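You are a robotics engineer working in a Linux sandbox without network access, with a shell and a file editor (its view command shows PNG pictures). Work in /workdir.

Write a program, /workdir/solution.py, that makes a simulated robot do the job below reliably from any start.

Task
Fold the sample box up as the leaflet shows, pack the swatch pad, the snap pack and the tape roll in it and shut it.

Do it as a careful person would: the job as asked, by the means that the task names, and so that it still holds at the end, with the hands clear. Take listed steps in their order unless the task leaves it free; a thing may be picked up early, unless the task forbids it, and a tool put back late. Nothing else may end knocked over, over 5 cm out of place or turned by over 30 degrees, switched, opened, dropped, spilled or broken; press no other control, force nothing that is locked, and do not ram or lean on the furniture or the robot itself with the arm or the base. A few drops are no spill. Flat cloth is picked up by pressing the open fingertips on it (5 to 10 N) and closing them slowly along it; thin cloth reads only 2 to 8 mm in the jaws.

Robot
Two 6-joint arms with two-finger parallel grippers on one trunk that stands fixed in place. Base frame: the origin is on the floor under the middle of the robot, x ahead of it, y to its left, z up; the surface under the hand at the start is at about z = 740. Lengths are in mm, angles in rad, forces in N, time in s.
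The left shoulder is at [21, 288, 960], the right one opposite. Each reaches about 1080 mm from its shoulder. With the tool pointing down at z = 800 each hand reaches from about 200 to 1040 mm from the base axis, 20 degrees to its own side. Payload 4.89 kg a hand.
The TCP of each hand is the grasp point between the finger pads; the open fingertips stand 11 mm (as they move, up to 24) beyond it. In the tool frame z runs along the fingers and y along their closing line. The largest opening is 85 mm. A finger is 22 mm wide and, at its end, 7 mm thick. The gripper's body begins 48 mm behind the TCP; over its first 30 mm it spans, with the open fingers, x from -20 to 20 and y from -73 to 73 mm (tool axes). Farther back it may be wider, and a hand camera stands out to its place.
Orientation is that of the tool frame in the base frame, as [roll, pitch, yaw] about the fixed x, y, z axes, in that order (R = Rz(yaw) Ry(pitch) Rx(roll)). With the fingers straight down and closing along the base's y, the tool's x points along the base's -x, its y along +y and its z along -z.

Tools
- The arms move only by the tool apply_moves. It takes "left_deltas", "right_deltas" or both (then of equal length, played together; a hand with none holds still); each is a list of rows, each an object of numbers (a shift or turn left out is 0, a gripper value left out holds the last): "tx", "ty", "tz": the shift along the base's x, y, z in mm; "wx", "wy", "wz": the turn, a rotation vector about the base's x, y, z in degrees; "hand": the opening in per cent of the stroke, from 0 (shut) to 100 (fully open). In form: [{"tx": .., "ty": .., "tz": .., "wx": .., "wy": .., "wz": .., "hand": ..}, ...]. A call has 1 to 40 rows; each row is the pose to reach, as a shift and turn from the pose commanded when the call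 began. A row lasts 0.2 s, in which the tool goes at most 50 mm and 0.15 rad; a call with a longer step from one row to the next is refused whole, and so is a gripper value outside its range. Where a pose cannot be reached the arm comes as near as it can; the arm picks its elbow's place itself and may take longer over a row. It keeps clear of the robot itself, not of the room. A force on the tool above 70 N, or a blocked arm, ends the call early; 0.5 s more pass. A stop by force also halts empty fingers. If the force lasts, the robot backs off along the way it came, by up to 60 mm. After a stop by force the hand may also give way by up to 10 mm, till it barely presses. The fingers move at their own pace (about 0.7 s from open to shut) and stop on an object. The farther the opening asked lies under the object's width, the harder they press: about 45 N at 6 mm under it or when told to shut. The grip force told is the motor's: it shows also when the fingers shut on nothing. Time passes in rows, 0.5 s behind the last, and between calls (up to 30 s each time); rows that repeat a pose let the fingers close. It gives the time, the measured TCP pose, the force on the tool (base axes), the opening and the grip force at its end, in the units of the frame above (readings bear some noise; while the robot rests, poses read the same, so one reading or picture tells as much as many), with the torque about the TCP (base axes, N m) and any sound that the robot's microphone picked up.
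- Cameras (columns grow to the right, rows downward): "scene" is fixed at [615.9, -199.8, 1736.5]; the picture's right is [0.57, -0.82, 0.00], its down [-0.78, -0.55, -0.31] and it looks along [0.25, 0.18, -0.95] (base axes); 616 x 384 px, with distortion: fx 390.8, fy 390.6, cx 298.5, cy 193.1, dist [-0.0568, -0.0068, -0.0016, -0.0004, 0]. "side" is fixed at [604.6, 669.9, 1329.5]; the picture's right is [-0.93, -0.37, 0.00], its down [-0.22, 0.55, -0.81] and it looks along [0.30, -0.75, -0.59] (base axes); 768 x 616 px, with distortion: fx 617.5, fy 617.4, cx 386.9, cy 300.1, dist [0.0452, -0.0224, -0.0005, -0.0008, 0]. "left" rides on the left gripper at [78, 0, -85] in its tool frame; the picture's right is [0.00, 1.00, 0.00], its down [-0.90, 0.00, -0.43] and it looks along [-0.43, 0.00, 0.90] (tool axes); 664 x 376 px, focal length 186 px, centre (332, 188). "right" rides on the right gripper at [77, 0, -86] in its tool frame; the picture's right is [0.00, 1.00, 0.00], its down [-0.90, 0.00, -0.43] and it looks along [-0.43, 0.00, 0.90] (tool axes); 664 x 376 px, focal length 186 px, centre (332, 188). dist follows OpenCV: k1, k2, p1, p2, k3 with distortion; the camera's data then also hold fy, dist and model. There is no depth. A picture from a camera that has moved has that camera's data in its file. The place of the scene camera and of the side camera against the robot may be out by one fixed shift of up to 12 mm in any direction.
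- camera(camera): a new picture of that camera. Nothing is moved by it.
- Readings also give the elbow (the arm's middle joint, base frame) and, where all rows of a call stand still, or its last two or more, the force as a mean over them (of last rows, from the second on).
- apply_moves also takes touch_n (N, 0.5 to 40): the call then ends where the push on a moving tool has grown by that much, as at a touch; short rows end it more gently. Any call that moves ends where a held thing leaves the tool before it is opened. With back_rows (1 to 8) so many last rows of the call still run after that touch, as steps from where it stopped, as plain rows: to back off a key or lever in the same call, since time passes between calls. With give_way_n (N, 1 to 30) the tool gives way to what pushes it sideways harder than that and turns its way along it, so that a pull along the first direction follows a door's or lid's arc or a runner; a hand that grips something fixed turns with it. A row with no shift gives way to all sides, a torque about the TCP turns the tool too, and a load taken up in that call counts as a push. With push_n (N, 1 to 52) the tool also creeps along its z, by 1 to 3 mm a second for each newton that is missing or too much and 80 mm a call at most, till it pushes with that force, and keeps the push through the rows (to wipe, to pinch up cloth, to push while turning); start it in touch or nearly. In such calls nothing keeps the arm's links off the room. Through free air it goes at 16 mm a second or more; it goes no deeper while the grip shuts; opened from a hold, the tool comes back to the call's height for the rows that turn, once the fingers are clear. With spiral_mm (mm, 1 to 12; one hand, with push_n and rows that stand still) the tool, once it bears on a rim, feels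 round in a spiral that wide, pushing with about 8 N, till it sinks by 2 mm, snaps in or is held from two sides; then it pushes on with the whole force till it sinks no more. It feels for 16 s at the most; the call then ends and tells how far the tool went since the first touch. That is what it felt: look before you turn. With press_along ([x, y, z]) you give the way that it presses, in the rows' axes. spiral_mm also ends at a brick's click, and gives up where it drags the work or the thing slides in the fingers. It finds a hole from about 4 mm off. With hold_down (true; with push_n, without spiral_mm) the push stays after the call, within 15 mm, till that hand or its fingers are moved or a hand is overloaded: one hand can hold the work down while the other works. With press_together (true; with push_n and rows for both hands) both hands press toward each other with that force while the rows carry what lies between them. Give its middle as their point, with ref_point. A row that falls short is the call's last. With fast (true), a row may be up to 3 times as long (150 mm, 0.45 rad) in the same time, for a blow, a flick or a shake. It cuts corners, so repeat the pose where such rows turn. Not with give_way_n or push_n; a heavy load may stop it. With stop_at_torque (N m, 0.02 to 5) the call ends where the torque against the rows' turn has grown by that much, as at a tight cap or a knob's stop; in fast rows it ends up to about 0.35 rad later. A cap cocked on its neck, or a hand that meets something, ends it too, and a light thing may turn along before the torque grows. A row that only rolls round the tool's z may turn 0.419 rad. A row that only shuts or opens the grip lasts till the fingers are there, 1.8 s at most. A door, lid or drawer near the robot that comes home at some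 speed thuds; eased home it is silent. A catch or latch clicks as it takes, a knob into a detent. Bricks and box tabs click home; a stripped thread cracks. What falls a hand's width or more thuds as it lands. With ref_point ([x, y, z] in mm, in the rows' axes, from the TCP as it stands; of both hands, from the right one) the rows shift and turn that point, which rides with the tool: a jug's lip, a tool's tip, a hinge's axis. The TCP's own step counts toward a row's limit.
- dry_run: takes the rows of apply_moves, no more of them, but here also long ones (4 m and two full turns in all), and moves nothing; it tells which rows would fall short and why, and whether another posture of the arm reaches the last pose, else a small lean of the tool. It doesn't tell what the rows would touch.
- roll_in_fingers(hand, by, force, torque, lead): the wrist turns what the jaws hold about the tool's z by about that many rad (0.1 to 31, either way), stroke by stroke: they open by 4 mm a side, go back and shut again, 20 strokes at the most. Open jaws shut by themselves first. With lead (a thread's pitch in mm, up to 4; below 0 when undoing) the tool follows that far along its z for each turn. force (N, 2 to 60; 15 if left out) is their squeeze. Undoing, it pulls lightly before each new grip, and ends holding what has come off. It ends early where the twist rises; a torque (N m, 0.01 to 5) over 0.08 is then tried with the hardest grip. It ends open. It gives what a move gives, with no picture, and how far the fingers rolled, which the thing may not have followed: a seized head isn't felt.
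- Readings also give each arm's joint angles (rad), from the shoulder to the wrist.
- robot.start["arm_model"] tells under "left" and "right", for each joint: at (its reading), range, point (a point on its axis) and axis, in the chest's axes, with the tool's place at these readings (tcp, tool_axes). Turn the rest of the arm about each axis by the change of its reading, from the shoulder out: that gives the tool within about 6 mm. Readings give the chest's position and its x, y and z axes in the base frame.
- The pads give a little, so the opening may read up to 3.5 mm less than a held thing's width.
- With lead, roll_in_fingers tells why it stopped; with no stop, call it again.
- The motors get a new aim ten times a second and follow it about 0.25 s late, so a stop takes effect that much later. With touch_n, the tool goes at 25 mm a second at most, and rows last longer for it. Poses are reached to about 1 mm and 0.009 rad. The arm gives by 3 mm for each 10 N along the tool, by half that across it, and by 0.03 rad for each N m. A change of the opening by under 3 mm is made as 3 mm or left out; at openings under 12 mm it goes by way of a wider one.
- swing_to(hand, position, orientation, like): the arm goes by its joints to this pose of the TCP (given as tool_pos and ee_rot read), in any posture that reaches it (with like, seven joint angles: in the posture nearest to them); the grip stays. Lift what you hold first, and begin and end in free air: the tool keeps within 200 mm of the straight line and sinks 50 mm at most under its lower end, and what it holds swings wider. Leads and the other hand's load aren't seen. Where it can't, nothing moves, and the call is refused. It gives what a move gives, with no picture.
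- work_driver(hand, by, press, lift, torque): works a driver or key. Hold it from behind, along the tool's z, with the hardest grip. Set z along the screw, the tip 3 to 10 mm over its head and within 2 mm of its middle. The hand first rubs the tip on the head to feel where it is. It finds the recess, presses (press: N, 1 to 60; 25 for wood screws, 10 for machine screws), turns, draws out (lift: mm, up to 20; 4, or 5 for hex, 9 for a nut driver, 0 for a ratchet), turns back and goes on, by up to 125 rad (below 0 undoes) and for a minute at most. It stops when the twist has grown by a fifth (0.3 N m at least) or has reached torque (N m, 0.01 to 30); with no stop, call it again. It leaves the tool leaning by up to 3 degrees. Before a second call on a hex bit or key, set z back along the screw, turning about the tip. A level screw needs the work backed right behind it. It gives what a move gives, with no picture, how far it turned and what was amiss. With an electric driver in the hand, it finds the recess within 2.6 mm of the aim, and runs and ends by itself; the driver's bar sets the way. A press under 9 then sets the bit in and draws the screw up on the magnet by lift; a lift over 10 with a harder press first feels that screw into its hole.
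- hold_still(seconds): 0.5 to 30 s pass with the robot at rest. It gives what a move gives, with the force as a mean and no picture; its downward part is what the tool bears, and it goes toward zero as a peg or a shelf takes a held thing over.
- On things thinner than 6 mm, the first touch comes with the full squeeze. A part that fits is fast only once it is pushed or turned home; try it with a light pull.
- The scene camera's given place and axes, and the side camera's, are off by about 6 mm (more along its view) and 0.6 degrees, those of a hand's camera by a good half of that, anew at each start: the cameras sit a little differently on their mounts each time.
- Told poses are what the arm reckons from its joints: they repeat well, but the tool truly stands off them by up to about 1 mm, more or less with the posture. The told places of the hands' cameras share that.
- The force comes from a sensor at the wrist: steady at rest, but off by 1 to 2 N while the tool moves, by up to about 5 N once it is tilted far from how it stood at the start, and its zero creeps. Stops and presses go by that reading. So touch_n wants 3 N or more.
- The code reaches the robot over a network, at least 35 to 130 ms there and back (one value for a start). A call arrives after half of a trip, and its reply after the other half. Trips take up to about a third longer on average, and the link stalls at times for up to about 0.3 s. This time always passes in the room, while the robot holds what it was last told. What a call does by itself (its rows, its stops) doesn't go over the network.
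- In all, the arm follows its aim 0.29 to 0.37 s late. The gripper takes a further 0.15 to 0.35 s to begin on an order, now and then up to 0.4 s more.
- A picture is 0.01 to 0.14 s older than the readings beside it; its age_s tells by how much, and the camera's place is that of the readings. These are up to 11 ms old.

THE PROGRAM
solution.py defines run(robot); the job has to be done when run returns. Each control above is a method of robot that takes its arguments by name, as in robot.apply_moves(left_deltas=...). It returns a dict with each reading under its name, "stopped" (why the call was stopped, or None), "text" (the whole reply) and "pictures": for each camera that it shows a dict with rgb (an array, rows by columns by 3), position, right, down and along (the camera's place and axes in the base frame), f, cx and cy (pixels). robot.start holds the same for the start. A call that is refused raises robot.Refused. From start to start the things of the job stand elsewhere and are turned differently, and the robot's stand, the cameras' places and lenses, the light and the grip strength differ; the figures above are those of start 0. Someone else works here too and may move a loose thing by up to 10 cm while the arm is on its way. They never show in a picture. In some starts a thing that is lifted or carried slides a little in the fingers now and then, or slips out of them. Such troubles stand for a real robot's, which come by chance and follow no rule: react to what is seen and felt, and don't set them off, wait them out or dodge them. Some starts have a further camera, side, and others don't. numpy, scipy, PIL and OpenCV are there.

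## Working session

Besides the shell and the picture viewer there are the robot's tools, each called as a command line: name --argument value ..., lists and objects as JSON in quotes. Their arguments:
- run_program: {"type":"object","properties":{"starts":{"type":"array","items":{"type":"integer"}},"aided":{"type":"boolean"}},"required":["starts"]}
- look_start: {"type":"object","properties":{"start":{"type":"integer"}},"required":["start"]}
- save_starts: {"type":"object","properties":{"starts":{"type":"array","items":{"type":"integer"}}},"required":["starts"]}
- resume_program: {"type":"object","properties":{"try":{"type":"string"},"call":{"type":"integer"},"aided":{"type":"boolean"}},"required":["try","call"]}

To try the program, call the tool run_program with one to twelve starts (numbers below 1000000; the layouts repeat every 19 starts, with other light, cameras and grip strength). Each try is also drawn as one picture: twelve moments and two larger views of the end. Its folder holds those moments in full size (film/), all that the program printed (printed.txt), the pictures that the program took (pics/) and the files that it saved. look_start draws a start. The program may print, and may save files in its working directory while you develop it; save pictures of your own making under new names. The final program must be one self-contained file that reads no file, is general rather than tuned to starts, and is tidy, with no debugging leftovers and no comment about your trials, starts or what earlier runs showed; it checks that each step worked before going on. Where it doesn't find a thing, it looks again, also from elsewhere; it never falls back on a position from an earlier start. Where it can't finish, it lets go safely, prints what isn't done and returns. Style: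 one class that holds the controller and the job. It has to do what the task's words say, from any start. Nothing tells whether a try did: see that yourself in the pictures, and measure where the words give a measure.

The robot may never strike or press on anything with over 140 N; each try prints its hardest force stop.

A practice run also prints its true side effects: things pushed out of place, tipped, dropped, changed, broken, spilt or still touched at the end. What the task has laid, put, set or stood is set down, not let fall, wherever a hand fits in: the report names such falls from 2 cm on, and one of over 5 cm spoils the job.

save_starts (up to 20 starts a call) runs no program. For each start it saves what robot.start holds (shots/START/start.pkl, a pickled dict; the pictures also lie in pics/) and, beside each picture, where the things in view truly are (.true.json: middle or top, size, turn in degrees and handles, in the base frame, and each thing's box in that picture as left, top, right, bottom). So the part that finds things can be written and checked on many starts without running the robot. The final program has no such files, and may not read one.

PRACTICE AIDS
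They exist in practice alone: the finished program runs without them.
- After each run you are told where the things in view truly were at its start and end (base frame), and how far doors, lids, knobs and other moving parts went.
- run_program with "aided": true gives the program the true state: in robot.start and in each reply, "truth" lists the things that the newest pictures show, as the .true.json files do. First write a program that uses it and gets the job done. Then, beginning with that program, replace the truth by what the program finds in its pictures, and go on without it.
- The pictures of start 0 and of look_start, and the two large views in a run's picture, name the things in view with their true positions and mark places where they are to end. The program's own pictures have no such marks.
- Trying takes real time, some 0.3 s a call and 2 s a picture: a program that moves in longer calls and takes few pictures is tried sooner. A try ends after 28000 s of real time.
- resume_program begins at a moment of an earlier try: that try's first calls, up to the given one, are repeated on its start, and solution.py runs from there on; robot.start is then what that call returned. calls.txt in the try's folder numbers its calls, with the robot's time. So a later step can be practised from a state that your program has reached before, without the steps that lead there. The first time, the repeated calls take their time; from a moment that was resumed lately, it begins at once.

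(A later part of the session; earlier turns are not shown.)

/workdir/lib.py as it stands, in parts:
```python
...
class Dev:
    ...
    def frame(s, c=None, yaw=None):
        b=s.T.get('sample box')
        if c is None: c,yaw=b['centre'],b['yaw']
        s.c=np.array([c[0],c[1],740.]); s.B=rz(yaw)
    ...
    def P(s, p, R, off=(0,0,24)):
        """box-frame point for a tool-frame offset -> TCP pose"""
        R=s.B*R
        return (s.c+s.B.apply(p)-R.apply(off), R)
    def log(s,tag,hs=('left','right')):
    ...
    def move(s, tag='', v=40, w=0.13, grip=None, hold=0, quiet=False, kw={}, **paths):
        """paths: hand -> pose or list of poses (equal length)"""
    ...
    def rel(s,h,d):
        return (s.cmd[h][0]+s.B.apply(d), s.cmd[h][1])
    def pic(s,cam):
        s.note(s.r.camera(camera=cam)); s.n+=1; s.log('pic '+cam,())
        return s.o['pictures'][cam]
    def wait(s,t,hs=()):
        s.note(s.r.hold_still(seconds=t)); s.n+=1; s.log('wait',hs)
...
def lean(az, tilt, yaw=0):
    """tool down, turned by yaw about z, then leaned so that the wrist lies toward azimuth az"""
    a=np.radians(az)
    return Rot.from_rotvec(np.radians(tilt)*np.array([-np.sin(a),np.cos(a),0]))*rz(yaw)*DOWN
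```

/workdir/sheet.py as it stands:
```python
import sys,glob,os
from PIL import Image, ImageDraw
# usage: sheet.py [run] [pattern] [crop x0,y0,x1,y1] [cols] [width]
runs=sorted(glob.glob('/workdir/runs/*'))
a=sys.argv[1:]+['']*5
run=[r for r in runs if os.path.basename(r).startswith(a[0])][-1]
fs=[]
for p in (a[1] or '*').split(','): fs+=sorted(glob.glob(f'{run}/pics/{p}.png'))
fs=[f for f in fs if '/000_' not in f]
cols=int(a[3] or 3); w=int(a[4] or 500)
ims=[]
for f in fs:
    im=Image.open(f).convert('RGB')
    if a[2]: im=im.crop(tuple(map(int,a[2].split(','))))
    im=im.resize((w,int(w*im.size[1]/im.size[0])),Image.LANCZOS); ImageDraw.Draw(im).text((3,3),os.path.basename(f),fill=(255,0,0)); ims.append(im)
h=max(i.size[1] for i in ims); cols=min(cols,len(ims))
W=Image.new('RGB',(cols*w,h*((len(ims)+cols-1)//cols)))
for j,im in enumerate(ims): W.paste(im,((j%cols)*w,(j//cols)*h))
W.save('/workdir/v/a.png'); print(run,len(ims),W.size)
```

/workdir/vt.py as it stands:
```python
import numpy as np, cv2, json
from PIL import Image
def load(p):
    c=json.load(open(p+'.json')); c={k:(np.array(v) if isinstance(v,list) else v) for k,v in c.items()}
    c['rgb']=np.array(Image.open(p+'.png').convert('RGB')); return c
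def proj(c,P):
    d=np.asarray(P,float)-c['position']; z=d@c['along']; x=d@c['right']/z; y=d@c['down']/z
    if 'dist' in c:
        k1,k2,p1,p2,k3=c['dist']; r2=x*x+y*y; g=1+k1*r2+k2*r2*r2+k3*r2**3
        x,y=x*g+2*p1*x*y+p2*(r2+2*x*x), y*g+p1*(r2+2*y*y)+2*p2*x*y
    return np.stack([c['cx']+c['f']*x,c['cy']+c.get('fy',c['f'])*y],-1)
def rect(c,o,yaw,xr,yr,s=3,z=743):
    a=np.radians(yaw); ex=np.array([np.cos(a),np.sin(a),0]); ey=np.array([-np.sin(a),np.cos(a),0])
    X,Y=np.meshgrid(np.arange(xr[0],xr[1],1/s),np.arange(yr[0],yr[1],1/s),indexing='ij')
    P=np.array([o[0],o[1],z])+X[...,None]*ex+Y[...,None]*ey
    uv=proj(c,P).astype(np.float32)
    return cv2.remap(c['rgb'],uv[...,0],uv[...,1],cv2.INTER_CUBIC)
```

run_program --starts '[18]' --aided true

```text
start 18: the program ran to its end; ended at 50 s after 30 calls; force stops 0; side effects: trim box is still touched; picture: runs/006_start18/film.png
truly, at the start (base frame, mm): sample box middle [738.0, -57.0, 741.0], turned 1.0 degrees; swatch pad middle [846.0, 361.0, 749.0], turned 60.0 degrees; sample box inside top [738.0, -56.0, 743.0], turned 1.0 degrees; snap pack middle [933.0, -284.0, 749.0], turned -60.0 degrees; tape roll middle [806.0, -370.0, 750.0], turned 26.0 degrees; sample box left lid wing middle [633.0, 154.0, 741.0], turned to 0.0 degrees (shut 90.0, open 0.0); sample box lid flap middle [734.0, 249.0, 741.0], turned to 0.0 degrees (shut 90.0, open 0.0); sample box lid middle [735.0, 152.0, 741.0], turned to 0.0 degrees (shut 90.0, open 0.0); sample box left front ear middle [627.0, -166.0, 741.0], turned to -0.0 degrees (shut 90.0, open 0.0); sample box left back ear middle [624.0, 48.0, 741.0], turned to 0.0 degrees (shut 90.0, open 0.0); sample box inner wall middle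 [740.0, -222.0, 741.0], turned to -0.0 degrees (shut 90.0, open 0.0); sample box wall top middle [739.0, -193.0, 741.0], turned to -0.0 degrees (shut 90.0, open 0.0); sample box front wall middle [739.0, -165.0, 741.0], turned to -0.0 degrees (shut 90.0, open 0.0); sample box right lid wing middle [837.0, 157.0, 741.0], turned to 0.0 degrees (shut 90.0, open 0.0); sample box back wall middle [736.0, 50.0, 741.0], turned to -0.0 degrees (shut 90.0, open 0.0); sample box left side middle [626.0, -59.0, 741.0], turned to 0.0 degrees (shut 90.0, open 0.0)
truly, at the end (base frame, mm): sample box middle [740.0, -57.0, 741.0], turned 1.0 degrees; swatch pad middle [846.0, 361.0, 749.0], turned 60.0 degrees; sample box inside top [740.0, -56.0, 743.0], turned 1.0 degrees; snap pack middle [933.0, -284.0, 749.0], turned -60.0 degrees; tape roll middle [806.0, -370.0, 750.0], turned 26.0 degrees; sample box left side middle [627.0, -59.0, 742.0], turned to 0.4 degrees (shut 90.0, open 0.0); sample box right side middle [852.0, -56.0, 741.0], turned to 0.0 degrees (shut 90.0, open 0.0); sample box back wall middle [738.0, 50.0, 741.0], turned to 0.0 degrees (shut 90.0, open 0.0); sample box right back ear middle [850.0, 51.0, 742.0], turned to 0.0 degrees (shut 90.0, open 0.0); sample box left front ear middle [629.0, -166.0, 742.0], turned to -0.0 degrees (shut 90.0, open 0.0); sample box left back ear middle [626.0, 48.0, 742.0], turned to 0.0 degrees (shut 90.0, open 0.0); sample box front wall middle [741.0, -165.0, 742.0], turned to -0.0 degrees (shut 90.0, open 0.0); sample box right front ear middle [853.0, -164.0, 742.0], turned to -0.0 degrees (shut 90.0, open 0.0); sample box wall top middle [741.0, -194.0, 742.0], turned to -0.0 degrees (shut 90.0, open 0.0); sample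 box inner wall middle [741.0, -222.0, 742.0], turned to -0.0 degrees (shut 90.0, open 0.0); sample box lid middle [737.0, 152.0, 742.0], turned to -0.0 degrees (shut 90.0, open 0.0)
truly, parts that move: sample box left lid wing turns from 90 (shut) to 0 (open) degrees: 0 at the start, 0 to 0 on the way, 0 at the end; sample box lid flap turns from 90 (shut) to 0 (open) degrees: 0 at the start, 0 to 0 on the way, 0 at the end; sample box lid turns from 90 (shut) to 0 (open) degrees: 0 at the start, 0 to 0 on the way, -0 at the end; sample box left front ear turns from 90 (shut) to 0 (open) degrees: -0 at the start, -0 to -0 on the way, -0 at the end; sample box left back ear turns from 90 (shut) to 0 (open) degrees: 0 at the start, 0 to 0 on the way, 0 at the end; sample box inner wall turns from 90 (shut) to 0 (open) degrees: -0 at the start, -0 to -0 on the way, -0 at the end; sample box wall top turns from 90 (shut) to 0 (open) degrees: -0 at the start, -0 to -0 on the way, -0 at the end; sample box front wall turns from 90 (shut) to 0 (open) degrees: -0 at the start, -0 to -0 on the way, -0 at the end
```

```bash
cd /workdir; ./L; python3 sheet.py '' '*side' '' 2 768
```

```text
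/workdir/runs/006_start18
  1 up         l[39.9  0.4 79.7] F[0.  0.7 1.3] g0 r[-149.9  -10.4   80.3] F[ 0.3 -0.2  0.5] g0 box[0 0 1] 1 
  2 near       l[40.3  4.5 13.7] F[-1.4 -0.3  1.6] g0 r[-149.9  -10.4   80.3] F[ 0.2 -0.4  0.5] g0 box[0 0 1] 1 
  3 touch      l[40.2  4.5  9.1] F[-0.6  0.9  1.8] g0 r[-149.9  -10.4   80.3] F[ 0.3 -0.3  0.3] g0 box[0 0 1] 1  STOP touch
  4 hold       l[40.1  4.8  8.5] F[-7.2  3.1 25.6] g0 r[-150.3  -10.2   80.8] F[-0.1 -0.1  0.2] g0 box[0 0 1] 1 
--- A [  7.  -0. -24.]
  7 touch      l[40.3  4.7  8.5] F[-6.6  2.6 25.2] g0 r[-149.6   -0.6   -0.1] F[-1.2  0.4  2.2] g0 box[0 0 1] 1  STOP touch
  8 side       l[40.4  4.7  8.5] F[-6.4  2.6 25.4] g0 r[-145.1   -0.2   -0.2] F[-1.2 -0.2  1.8] g0 box[0 0 1] 1 
  9 side       l[40.4  4.7  8.5] F[-6.4  2.6 25.2] g0 r[-143.5   -0.5   -0.3] F[-1.9  0.   1.6] g0 box[0 0 1] 1 
 10 side       l[40.6  4.7  8.5] F[-5.6  2.6 25. ] g0 r[-143.1   -0.    -0.1] F[-4.6 -0.3  2.6] g0 box[0 0 1] 1 
 11 side       l[40.7  4.7  8.5] F[-5.1  2.1 24.8] g0 r[-142.9    0.1   -0.1] F[-5.6 -0.4  2.7] g0 box[0 0 1] 1 
 12 lift       l[41.   4.5  8.5] F[-4.7  2.2 25.1] g0 r[-142.6   -0.1    1.5] F[-5.  -0.  -0.8] g0 box[1 0 1] 1 Ls=2
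 13 lift       l[41.2  4.5  8.5] F[-4.   2.  24.8] g0 r[-142.1   -0.3    3.9] F[-5.2 -0.  -1.3] g0 box[1 0 1] 1 Ls=4
 14 lift       l[41.3  4.5  8.5] F[-3.6  1.9 24.7] g0 r[-141.9   -0.3    6.1] F[-4.6 -0.  -1.3] g0 box[1 0 1] 1 Ls=7
 15 lift       l[41.4  4.5  8.5] F[-3.4  2.  25. ] g0 r[-140.    -0.5    9.8] F[-0.2  0.4 -0.6] g0 box[1 0 1] 1 
 16 pic side   box[1 0 1] 1 
 17 back       l[41.4  4.5  8.5] F[-3.3  1.9 24.8] g0 r[-149.4   -0.4   10.1] F[0.6 0.1 0. ] g0 box[1 0 1] 1 
--- B [ 11.   0. -24.]
 20 touch      l[40.6  4.4  8.5] F[-3.1  1.9 24.6] g0 r[-154.4    0.7    0. ] F[-0.1 -0.1  0.2] g0 box[0 0 1] 1  STOP touch
 21 side       l[40.6  4.4  8.5] F[-2.9  1.6 24.5] g0 r[-149.1   -0.2    0. ] F[-0.4  0.  -0.1] g0 box[0 0 1] 1 
 22 side       l[40.7  4.3  8.6] F[-3.   1.8 24.6] g0 r[-148.4    0.4   -0.2] F[-1.  -0.3  0.9] g0 box[0 0 1] 1 
 23 side       l[40.7  4.3  8.6] F[-2.6  1.6 24.5] g0 r[-148.3    0.5   -0.1] F[-4.4  0.1  0.5] g0 box[0 0 1] 1 
 24 side       l[40.8  4.3  8.6] F[-2.1  1.4 24.3] g0 r[-148.3    0.4   -0.1] F[-6.8  0.8  0.3] g0 box[0 0 1] 1 
 25 lift       l[40.9  4.3  8.6] F[-1.8  1.4 24.2] g0 r[-148.     0.4    1.2] F[-6.1  1.  -0.7] g0 box[0 0 1] 1 Ls=1
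 26 lift       l[41.   4.3  8.6] F[-1.2  1.2 24.2] g0 r[-147.7    0.7    3.2] F[-7.4 -0.9 -1.2] g0 box[0 0 1] 1 Ls=4
 27 lift       l[41.1  4.3  8.6] F[-1.   1.5 24.3] g0 r[-147.4    0.5    5.7] F[-5.9  1.3 -2.5] g0 box[1 0 1] 1 Ls=7
 28 lift       l[41.2  4.3  8.6] F[-1.2  1.3 24.4] g0 r[-144.2    0.2   10.2] F[ 0.   0.4 -0.2] g0 box[1 0 1] 1 
 29 pic side   box[1 0 1] 1 
 30 back       l[41.2  4.3  8.6] F[-1.4  1.1 24.5] g0 r[-154.2    0.3   10.6] F[ 0.7 -0.1 -0.1] g0 box[1 0 1] 1 
/workdir/runs/006_start18 2 (1536, 616)
```

View /workdir/v/a.png

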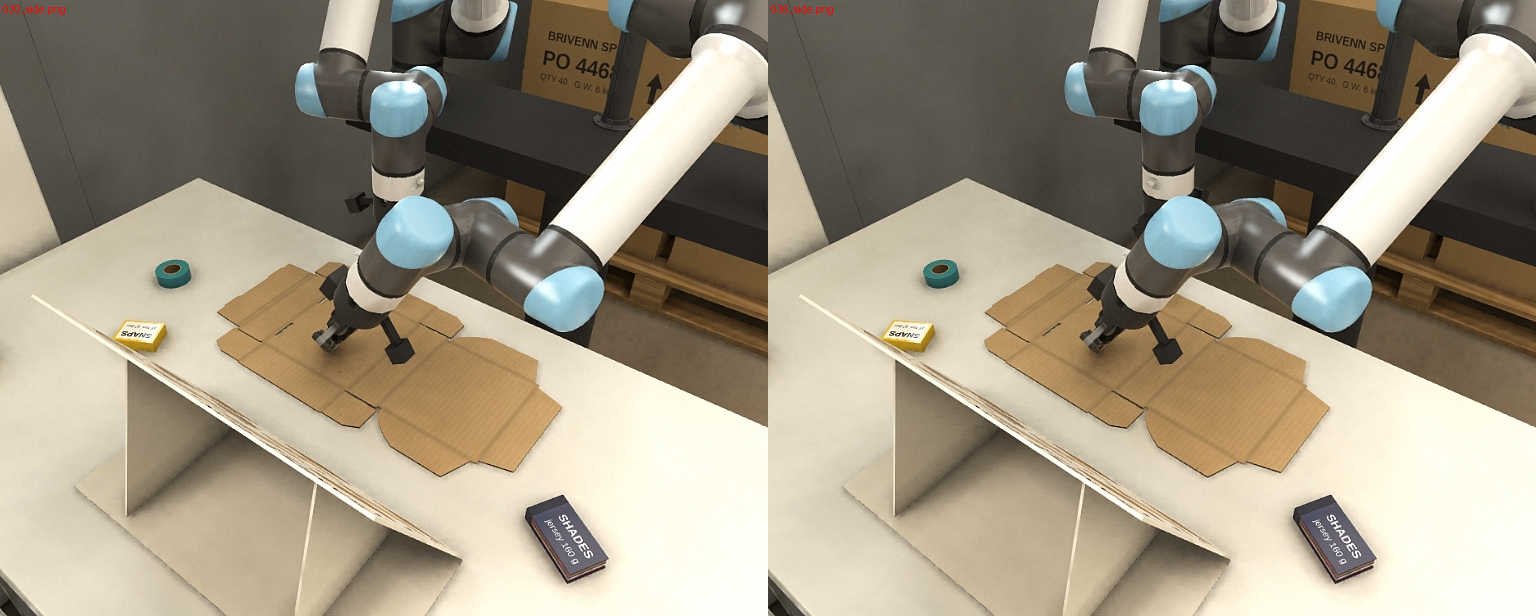

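```bash
cd /workdir; cat > solution.py <<'EOF'
import sys; sys.path.insert(0,'/workdir')
from lib import *
def run(robot):
    d=Dev(robot); P=d.P
    RL=lean(90,30,-90)
    R=lean(180,0,90); off=(0,-7,24)
    if R.apply(off)[0]<0: off=(0,7,24)
    d.move('up',left=P([50,5,80],RL),right=P([-143,0,80],R,off),grip={'left':0,'right':0},quiet=True)
    d.move('near',left=P([50,5,14],RL),right=P([-143,0,6],R,off),quiet=True)
    d.move('touch',left=P([50,5,-5],RL),v=2,kw=dict(touch_n=5))
    d.move('hold',left=[d.cmd['left']]*5,kw=dict(push_n=35,hold_down=True,press_along=[0,0,-1]))
    d.move('touch',right=P([-143,0,-8],R,off),v=1.5,kw=dict(touch_n=4))
    d.move('side',right=P([-131,0,-0.5],R,off),hold=2,v=3)
    for a0,a1 in ((0,10),(10,20),(20,30),(30,45)):
        d.move('lift',right=[P([-86.5-44.5*np.cos(a),0,44.5*np.sin(a)],R,off) for a in np.radians(np.linspace(a0,a1,3)[1:])],v=10,hold=2)
    d.move('back',right=d.rel('right',[-20,0,0]),hold=3)
    d.pic('side')
    d.wait(5)
    for th in (70,90,110,125,140):
        d.move('low',right=P([-145,0,8],R,off),quiet=True)
        t=np.radians(th)
        x=-86.5-50*np.cos(t) if th<90 else -88-25/np.tan(t)
        d.move('fold',right=[P([-135,0,8],R,off),P([-125,0,18],R,off),P([-110,0,25],R,off),P([x,0,25],R,off)],v=8,hold=3)
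        d.move('back',right=P([-145,0,25],R,off),hold=3)
        d.wait(5)
    d.pic('side')
    d.wait(30)
EOF
```

```text
(no output)
```

run_program --starts '[18]' --aided true

```text
start 18: the program ran to its end; ended at 118 s after 35 calls; force stops 0; side effects: trim box is still touched; picture: runs/007_start18/film.png
truly, at the start (base frame, mm): sample box middle [738.0, -57.0, 741.0], turned 1.0 degrees; swatch pad middle [846.0, 361.0, 749.0], turned 60.0 degrees; sample box inside top [738.0, -56.0, 743.0], turned 1.0 degrees; snap pack middle [933.0, -284.0, 749.0], turned -60.0 degrees; tape roll middle [806.0, -370.0, 750.0], turned 26.0 degrees; sample box left lid wing middle [633.0, 154.0, 741.0], turned to 0.0 degrees (shut 90.0, open 0.0); sample box lid flap middle [734.0, 249.0, 741.0], turned to 0.0 degrees (shut 90.0, open 0.0); sample box lid middle [735.0, 152.0, 741.0], turned to 0.0 degrees (shut 90.0, open 0.0); sample box left front ear middle [627.0, -166.0, 741.0], turned to -0.0 degrees (shut 90.0, open 0.0); sample box left back ear middle [624.0, 48.0, 741.0], turned to 0.0 degrees (shut 90.0, open 0.0); sample box inner wall middle [740.0, -222.0, 741.0], turned to -0.0 degrees (shut 90.0, open 0.0); sample box wall top middle [739.0, -193.0, 741.0], turned to -0.0 degrees (shut 90.0, open 0.0); sample box front wall middle [739.0, -165.0, 741.0], turned to -0.0 degrees (shut 90.0, open 0.0); sample box right lid wing middle [837.0, 157.0, 741.0], turned to 0.0 degrees (shut 90.0, open 0.0); sample box back wall middle [736.0, 50.0, 741.0], turned to -0.0 degrees (shut 90.0, open 0.0); sample box left side middle [626.0, -59.0, 741.0], turned to 0.0 degrees (shut 90.0, open 0.0)
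truly, at the end (base frame, mm): sample box middle [746.0, -58.0, 741.0], turned 1.0 degrees; swatch pad middle [846.0, 361.0, 749.0], turned 60.0 degrees; sample box inside top [746.0, -56.0, 743.0], turned 1.0 degrees; snap pack middle [933.0, -284.0, 749.0], turned -60.0 degrees; tape roll middle [806.0, -370.0, 750.0], turned 26.0 degrees; sample box left side middle [635.0, -61.0, 748.0], turned to 14.6 degrees (shut 90.0, open 0.0); sample box right side middle [858.0, -55.0, 742.0], turned to 0.0 degrees (shut 90.0, open 0.0); sample box back wall middle [743.0, 49.0, 742.0], turned to 0.0 degrees (shut 90.0, open 0.0); sample box right back ear middle [855.0, 52.0, 742.0], turned to 0.1 degrees (shut 90.0, open 0.0); sample box left back ear middle [632.0, 46.0, 748.0], turned to 0.0 degrees (shut 90.0, open 0.0); sample box left front ear middle [638.0, -168.0, 748.0], turned to 0.0 degrees (shut 90.0, open 0.0); sample box front wall middle [749.0, -165.0, 742.0], turned to 0.1 degrees (shut 90.0, open 0.0); sample box right front ear middle [861.0, -163.0, 742.0], turned to 0.0 degrees (shut 90.0, open 0.0); sample box wall top middle [749.0, -194.0, 742.0], turned to -0.0 degrees (shut 90.0, open 0.0); sample box inner wall middle [750.0, -222.0, 742.0], turned to -0.0 degrees (shut 90.0, open 0.0); sample box lid middle [741.0, 151.0, 742.0], turned to -0.0 degrees (shut 90.0, open 0.0)
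truly, parts that move: sample box left lid wing turns from 90 (shut) to 0 (open) degrees: 0 at the start, 0 to 0 on the way, 0 at the end; sample box lid flap turns from 90 (shut) to 0 (open) degrees: 0 at the start, 0 to 0 on the way, 0 at the end; sample box lid turns from 90 (shut) to 0 (open) degrees: 0 at the start, 0 to 0 on the way, -0 at the end; sample box left front ear turns from 90 (shut) to 0 (open) degrees: -0 at the start, -0 to -0 on the way, 0 at the end; sample box left back ear turns from 90 (shut) to 0 (open) degrees: 0 at the start, 0 to 0 on the way, 0 at the end; sample box inner wall turns from 90 (shut) to 0 (open) degrees: -0 at the start, -0 to -0 on the way, -0 at the end; sample box wall top turns from 90 (shut) to 0 (open) degrees: -0 at the start, -0 to -0 on the way, -0 at the end; sample box front wall turns from 90 (shut) to 0 (open) degrees: -0 at the start, -0 to 0.1 on the way, 0.1 at the end
```

```bash
cd /workdir; ./L
```

```text
/workdir/runs/007_start18
  3 touch      l[49.9  4.8  8.8] F[-0.2  0.7  2.1] g0 r[-150.4   -0.3    5.8] F[-0.1  0.1  0.7] g0 box[0 0 1] 1  STOP touch
  4 hold       l[49.8  5.   8.1] F[-10.1   3.9  35.1] g0 r[-151.1   -0.2    6.4] F[-0.1  0.2  0.7] g0 box[0 0 1] 1 
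  5 touch      l[49.9  5.   8.1] F[-9.5  3.7 35.1] g0 r[-151.    -0.3   -0.3] F[-0.7  1.2  2.1] g0 box[0 0 1] 1  STOP touch
  6 side       l[51.3  4.9  8.1] F[-5.5  2.  34. ] g0 r[-141.5   -0.1   -0.2] F[-10.1  -0.7   3.2] g0 box[1 0 1] 1 
  7 lift       l[51.8  4.9  8.3] F[-4.   1.5 33.6] g0 r[-140.6   -0.4    5.7] F[-8.7 -0.6 -1.4] g0 box[2 0 1] 1 Ls=7
  8 lift       l[52.2  4.9  8.3] F[-3.3  1.3 33.7] g0 r[-138.8   -0.4   12.8] F[-8.2 -0.3 -3.1] g0 box[2 0 1] 1 Ls=15
  9 lift       l[52.5  4.9  8.3] F[-2.4  1.1 33.3] g0 r[-135.9   -0.4   20.1] F[-9.2 -0.6 -0.7] g0 box[2 0 1] 1 Ls=23
 10 lift       l[52.6  4.8  8.4] F[-1.6  0.8 33.4] g0 r[-128.7   -0.3   31.2] F[-9.9  0.2  2.5] g0 box[3 0 1] 1 Ls=38
 11 back       l[52.7  4.8  8.4] F[-2.1  0.9 33.7] g0 r[-144.5    0.1   30.7] F[ 0.4 -0.2  0.2] g0 box[3 0 1] 1 Ls=14
 12 pic side   box[3 0 1] 1 Ls=14
 13 wait       box[3 0 1] 1 Ls=14
 15 fold       l[55.4  6.5  8.4] F[ 2.6  4.6 33.3] g0 r[-109.8   -0.3   23.9] F[-0.2 -0.1 -0.1] g0 box[9 0 1] 1 Ls=15
 16 back       l[55.3  6.5  8.4] F[ 2.9  4.7 33.1] g0 r[-151.1    0.1   24.3] F[0.  0.2 0.2] g0 box[9 0 1] 1 Ls=15
 17 wait       box[9 0 1] 1 Ls=15
 19 fold       l[55.1  6.3  8.4] F[ 2.   4.2 33.3] g0 r[-94.3  -0.4  23.9] F[-0.4  0.4  0.4] g0 box[9 0 1] 1 Ls=15
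 20 back       l[55.1  6.2  8.4] F[ 2.   4.  33.5] g0 r[-150.7    0.    24.2] F[0.5 0.2 0.2] g0 box[9 0 1] 1 Ls=15
 21 wait       box[9 0 1] 1 Ls=15
 23 fold       l[54.8  6.   8.4] F[ 1.6  3.7 33.5] g0 r[-85.4  -0.4  24.4] F[ 0.1 -0.   0.2] g0 box[9 0 1] 1 Ls=15
 24 back       l[54.8  5.9  8.4] F[ 1.7  3.9 33.6] g0 r[-151.4   -0.3   24. ] F[0.4 0.1 0.4] g0 box[9 0 1] 1 Ls=15
 25 wait       box[8 0 1] 1 Ls=15
 27 fold       l[54.5  5.8  8.3] F[ 1.5  3.7 33.6] g0 r[-77.   -0.3  24.3] F[-0.4 -0.2  0.1] g0 box[8 0 1] 1 Ls=15
 28 back       l[54.4  5.8  8.3] F[ 1.8  3.9 33.4] g0 r[-150.9   -0.3   24.3] F[0.7 0.2 0.3] g0 box[8 0 1] 1 Ls=15
 29 wait       box[8 0 1] 1 Ls=15
 31 fold       l[54.3  5.6  8.3] F[ 1.   3.4 33.6] g0 r[-64.   -0.1  24.6] F[-0.3  0.   0.5] g0 box[ 8 -1  1] 1 Ls=15
 32 back       l[54.3  5.6  8.3] F[ 1.2  3.3 33.6] g0 r[-150.9   -0.2   24.1] F[ 0.3 -0.   0.4] g0 box[ 8 -1  1] 1 Ls=15
 33 wait       box[ 8 -1  1] 1 Ls=15
 34 pic side   box[ 8 -1  1] 1 Ls=15
 35 wait       box[ 8 -1  1] 1 Ls=15
```

```bash
cd /workdir
cat > solution.py <<'EOF'
import sys; sys.path.insert(0,'/workdir')
from lib import *
def run(robot):
    d=Dev(robot); P=d.P
    RL=lean(90,30,-90)
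    R=lean(180,0,90); off=(0,-7,24)
    if R.apply(off)[0]<0: off=(0,7,24)
    d.move('up',left=P([60,5,80],RL),right=P([-143,0,80],R,off),grip={'left':0,'right':0},quiet=True)
    d.move('near',left=P([60,5,14],RL),right=P([-143,0,6],R,off),quiet=True)
    d.move('touch',left=P([60,5,-5],RL),v=2,kw=dict(touch_n=5),quiet=True)
    d.move('hold',left=[d.cmd['left']]*5,kw=dict(push_n=35,hold_down=True,press_along=[0,0,-1]))
    d.move('touch',right=P([-143,0,-8],R,off),v=1.5,kw=dict(touch_n=4))
    d.move('side',right=P([-131,0,-0.5],R,off),hold=1,v=3)
    d.move('lift',right=[P([-86.5-44.5*np.cos(a),0,44.5*np.sin(a)],R,off) for a in np.radians(np.linspace(0,60,9)[1:])],v=10,hold=1)
    d.move('back',right=d.rel('right',[-40,0,0]),hold=3)
    for th in (70,90,110,125,140,150):
        d.frame()
        d.move('low',right=P([-145,0,8],R,off),quiet=True)
        t=np.radians(th); h=25 if th<145 else 20
        x=-86.5-50*np.cos(t) if th<90 else -88-h/np.tan(t)
        if th==70: d.move('fold',right=[P([-131,0,8],R,off),P([-125,0,14],R,off),P([-115,0,22],R,off),P([x,0,25],R,off)],v=8,hold=3)
        else: d.move('fold',right=[P([-135,0,15],R,off),P([-110,0,25],R,off),P([x,0,h],R,off)],v=8,hold=3)
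        d.move('back',right=P([-145,0,25],R,off),hold=3)
    d.pic('side')
    d.wait(30)
    d.pic('right')
EOF
```

```text
(no output)
```

run_program --starts '[18]' --aided true

```text
start 18: the program ran to its end; ended at 87 s after 29 calls; force stops 0; side effects: trim box is still touched; picture: runs/008_start18/film.png
truly, at the start (base frame, mm): sample box middle [738.0, -57.0, 741.0], turned 1.0 degrees; swatch pad middle [846.0, 361.0, 749.0], turned 60.0 degrees; sample box inside top [738.0, -56.0, 743.0], turned 1.0 degrees; snap pack middle [933.0, -284.0, 749.0], turned -60.0 degrees; tape roll middle [806.0, -370.0, 750.0], turned 26.0 degrees; sample box left lid wing middle [633.0, 154.0, 741.0], turned to 0.0 degrees (shut 90.0, open 0.0); sample box lid flap middle [734.0, 249.0, 741.0], turned to 0.0 degrees (shut 90.0, open 0.0); sample box lid middle [735.0, 152.0, 741.0], turned to 0.0 degrees (shut 90.0, open 0.0); sample box left front ear middle [627.0, -166.0, 741.0], turned to -0.0 degrees (shut 90.0, open 0.0); sample box left back ear middle [624.0, 48.0, 741.0], turned to 0.0 degrees (shut 90.0, open 0.0); sample box inner wall middle [740.0, -222.0, 741.0], turned to -0.0 degrees (shut 90.0, open 0.0); sample box wall top middle [739.0, -193.0, 741.0], turned to -0.0 degrees (shut 90.0, open 0.0); sample box front wall middle [739.0, -165.0, 741.0], turned to -0.0 degrees (shut 90.0, open 0.0); sample box right lid wing middle [837.0, 157.0, 741.0], turned to 0.0 degrees (shut 90.0, open 0.0); sample box back wall middle [736.0, 50.0, 741.0], turned to -0.0 degrees (shut 90.0, open 0.0); sample box left side middle [626.0, -59.0, 741.0], turned to 0.0 degrees (shut 90.0, open 0.0)
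truly, at the end (base frame, mm): sample box middle [744.0, -58.0, 741.0], turned 1.0 degrees; swatch pad middle [846.0, 361.0, 749.0], turned 60.0 degrees; sample box inside top [744.0, -56.0, 743.0], turned 1.0 degrees; snap pack middle [933.0, -284.0, 749.0], turned -60.0 degrees; tape roll middle [806.0, -370.0, 750.0], turned 26.0 degrees; sample box right side middle [856.0, -56.0, 742.0], turned to 0.1 degrees (shut 90.0, open 0.0); sample box left side middle [652.0, -60.0, 767.0], turned to 78.4 degrees (shut 90.0, open 0.0); sample box right back ear middle [854.0, 51.0, 742.0], turned to 0.0 degrees (shut 90.0, open 0.0); sample box back wall middle [742.0, 49.0, 742.0], turned to 0.1 degrees (shut 90.0, open 0.0); sample box left back ear middle [647.0, 47.0, 766.0], turned to -5.4 degrees (shut 90.0, open 0.0); sample box left front ear middle [651.0, -167.0, 766.0], turned to -5.4 degrees (shut 90.0, open 0.0); sample box right front ear middle [858.0, -163.0, 742.0], turned to 0.1 degrees (shut 90.0, open 0.0); sample box front wall middle [746.0, -165.0, 742.0], turned to 0.1 degrees (shut 90.0, open 0.0); sample box wall top middle [746.0, -194.0, 742.0], turned to -0.0 degrees (shut 90.0, open 0.0); sample box inner wall middle [747.0, -222.0, 742.0], turned to -0.0 degrees (shut 90.0, open 0.0); sample box right lid wing middle [841.0, 157.0, 742.0], turned to 0.0 degrees (shut 90.0, open 0.0)
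truly, parts that move: sample box left lid wing turns from 90 (shut) to 0 (open) degrees: 0 at the start, 0 to 0 on the way, 0 at the end; sample box lid flap turns from 90 (shut) to 0 (open) degrees: 0 at the start, 0 to 0 on the way, 0 at the end; sample box lid turns from 90 (shut) to 0 (open) degrees: 0 at the start, 0 to 0 on the way, 0 at the end; sample box left front ear turns from 90 (shut) to 0 (open) degrees: -0 at the start, -20.8 to -0 on the way, -5.4 at the end; sample box left back ear turns from 90 (shut) to 0 (open) degrees: 0 at the start, -20.8 to 0 on the way, -5.4 at the end; sample box inner wall turns from 90 (shut) to 0 (open) degrees: -0 at the start, -0 to -0 on the way, -0 at the end; sample box wall top turns from 90 (shut) to 0 (open) degrees: -0 at the start, -0 to -0 on the way, -0 at the end; sample box front wall turns from 90 (shut) to 0 (open) degrees: -0 at the start, -0 to 0.1 on the way, 0.1 at the end
```

```bash
cd /workdir; ./L
```

```text
/workdir/runs/008_start18
  3 touch      l[60.4  4.8  8.9] F[-0.5  0.7  1.7] g0 r[-149.6   -0.     6.3] F[-0.1  0.1  0.6] g0 box[0 0 1] 1  STOP touch
  4 hold       l[60.2  4.9  8.3] F[-10.8   3.7  35.5] g0 r[-150.3   -0.2    6.9] F[ 0.2 -0.   0.6] g0 box[0 0 1] 1 
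  5 touch      l[60.3  4.9  8.3] F[-9.9  3.6 35.6] g0 r[-150.2   -0.1    0. ] F[-0.6  1.   1.5] g0 box[0 0 1] 1  STOP touch
  6 side       l[61.6  4.8  8.2] F[-6.9  2.8 34.3] g0 r[-141.3    0.1   -0.2] F[-9.  -1.3  3.1] g0 box[1 0 1] 1 
  7 lift       l[62.9  4.7  8.3] F[-2.8  1.8 33.1] g0 r[-118.9   -0.1   40.4] F[-10.3  -0.9   7. ] g0 box[ 3 -1  1] 1 Ls=54
  8 back       l[63.   4.6  8.4] F[-3.7  2.2 34.3] g0 r[-155.6   -0.2   37.2] F[ 0.6  0.4 -0.1] g0 box[ 3 -1  1] 1 Ls=23
 10 fold       l[62.5  6.6  8.3] F[ 4.3  1.6 35. ] g0 r[-110.6    0.1   24.5] F[-4.7 -0.3  2.6] g0 box[3 1 1] 1 Ls=75
 11 back       l[62.5  6.6  8.3] F[ 3.8  1.8 35.2] g0 r[-151.5   -0.    24.1] F[ 0.2 -0.1  0. ] g0 box[3 1 1] 1 Ls=36
 13 fold       l[59.3  5.7  8.3] F[ 3.8  1.4 35.1] g0 r[-95.8   0.1  24.7] F[-4.3 -1.1  3. ] g0 box[0 0 1] 1 Ls=98
 14 back       l[59.3  5.6  8.2] F[ 3.3  1.5 35.3] g0 r[-151.    -0.2   24.1] F[ 0.5  0.3 -0.2] g0 box[0 0 1] 1 Ls=49
 16 fold       l[59.2  5.6  8.2] F[ 3.4  1.4 35.2] g0 r[-87.5   0.1  22.6] F[-5.9 -0.2 -0.8] g0 box[0 0 1] 1 Ls=113
 17 back       l[59.2  5.6  8.2] F[ 3.1  1.4 35.2] g0 r[-151.5   -0.1   23.7] F[0.2 0.6 0.2] g0 box[0 0 1] 1 Ls=57
 19 fold       l[59.1  5.6  8.2] F[ 3.2  1.4 35.3] g0 r[-78.8   0.2  24.1] F[-5.5  0.5  0.5] g0 box[0 0 1] 1 Ls=125
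 20 back       l[59.   5.5  8.2] F[ 3.1  1.6 35.3] g0 r[-151.9    0.    24.2] F[0.8 0.1 0.3] g0 box[0 0 1] 1 Ls=64
 22 fold       l[59.   5.5  8.2] F[ 3.2  1.2 35.2] g0 r[-66.8   0.6  24.7] F[-8.3  0.   2.3] g0 box[0 0 1] 1 Ls=138 Lbe=-7 Lfe=-7
 23 back       l[59.   5.5  8.2] F[ 2.9  1.5 35.2] g0 r[-151.6    0.2   23.8] F[0.5 0.3 0.2] g0 box[0 0 1] 1 Ls=72 Lbe=-0 Lfe=-0
 25 fold       l[59.4  5.5  8.3] F[ 5.2  0.8 34.1] g0 r[-64.4   0.6  20.7] F[-14.1  -1.1   6. ] g0 box[0 0 1] 1 Ls=144 Lbe=-21 Lfe=-21
 26 back       l[59.5  5.5  8.3] F[ 4.3  1.3 35. ] g0 r[-151.5    0.2   24.2] F[0.7 0.3 0.1] g0 box[0 0 1] 1 Ls=78 Lbe=-5 Lfe=-5
 27 pic side   box[0 0 1] 1 Ls=78 Lbe=-5 Lfe=-5
 28 wait       box[ 0 -1  1] 1 Ls=78 Lbe=-5 Lfe=-5
 29 pic right  box[ 0 -1  1] 1 Ls=78 Lbe=-5 Lfe=-5
```

```bash
cd /workdir
python3 -c "
from vt import *
import glob
tiles=[]
for i in range(19):
    c=load(f'shots/{i}/pics/000_scene')
    im=rect(c,(0,0),0,(450,1250),(-800,700),0.3,740).copy()
    for x in (600,700,800,900,1000): cv2.line(im,(0,int((x-450)*.3)),(450,int((x-450)*.3)),(0,0,255) if x!=600 else (255,0,0),1)
    cv2.line(im,(240,0),(240,240),(0,0,255),1)
    for s in (-420,420): cv2.circle(im,(int((s+800)*.3),int((60-450)*.3)),int(915*.3),(0,200,0),1)
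    im=np.ascontiguousarray(im[::-1,::-1]); cv2.putText(im,str(i),(5,20),0,0.7,(255,255,0),2)
    tiles.append(im)
tiles.append(tiles[0]*0)
Image.fromarray(np.vstack([np.hstack(tiles[k:k+4]) for k in range(0,20,4)])).save('v/a.png')
"
```

```text
(no output)
```

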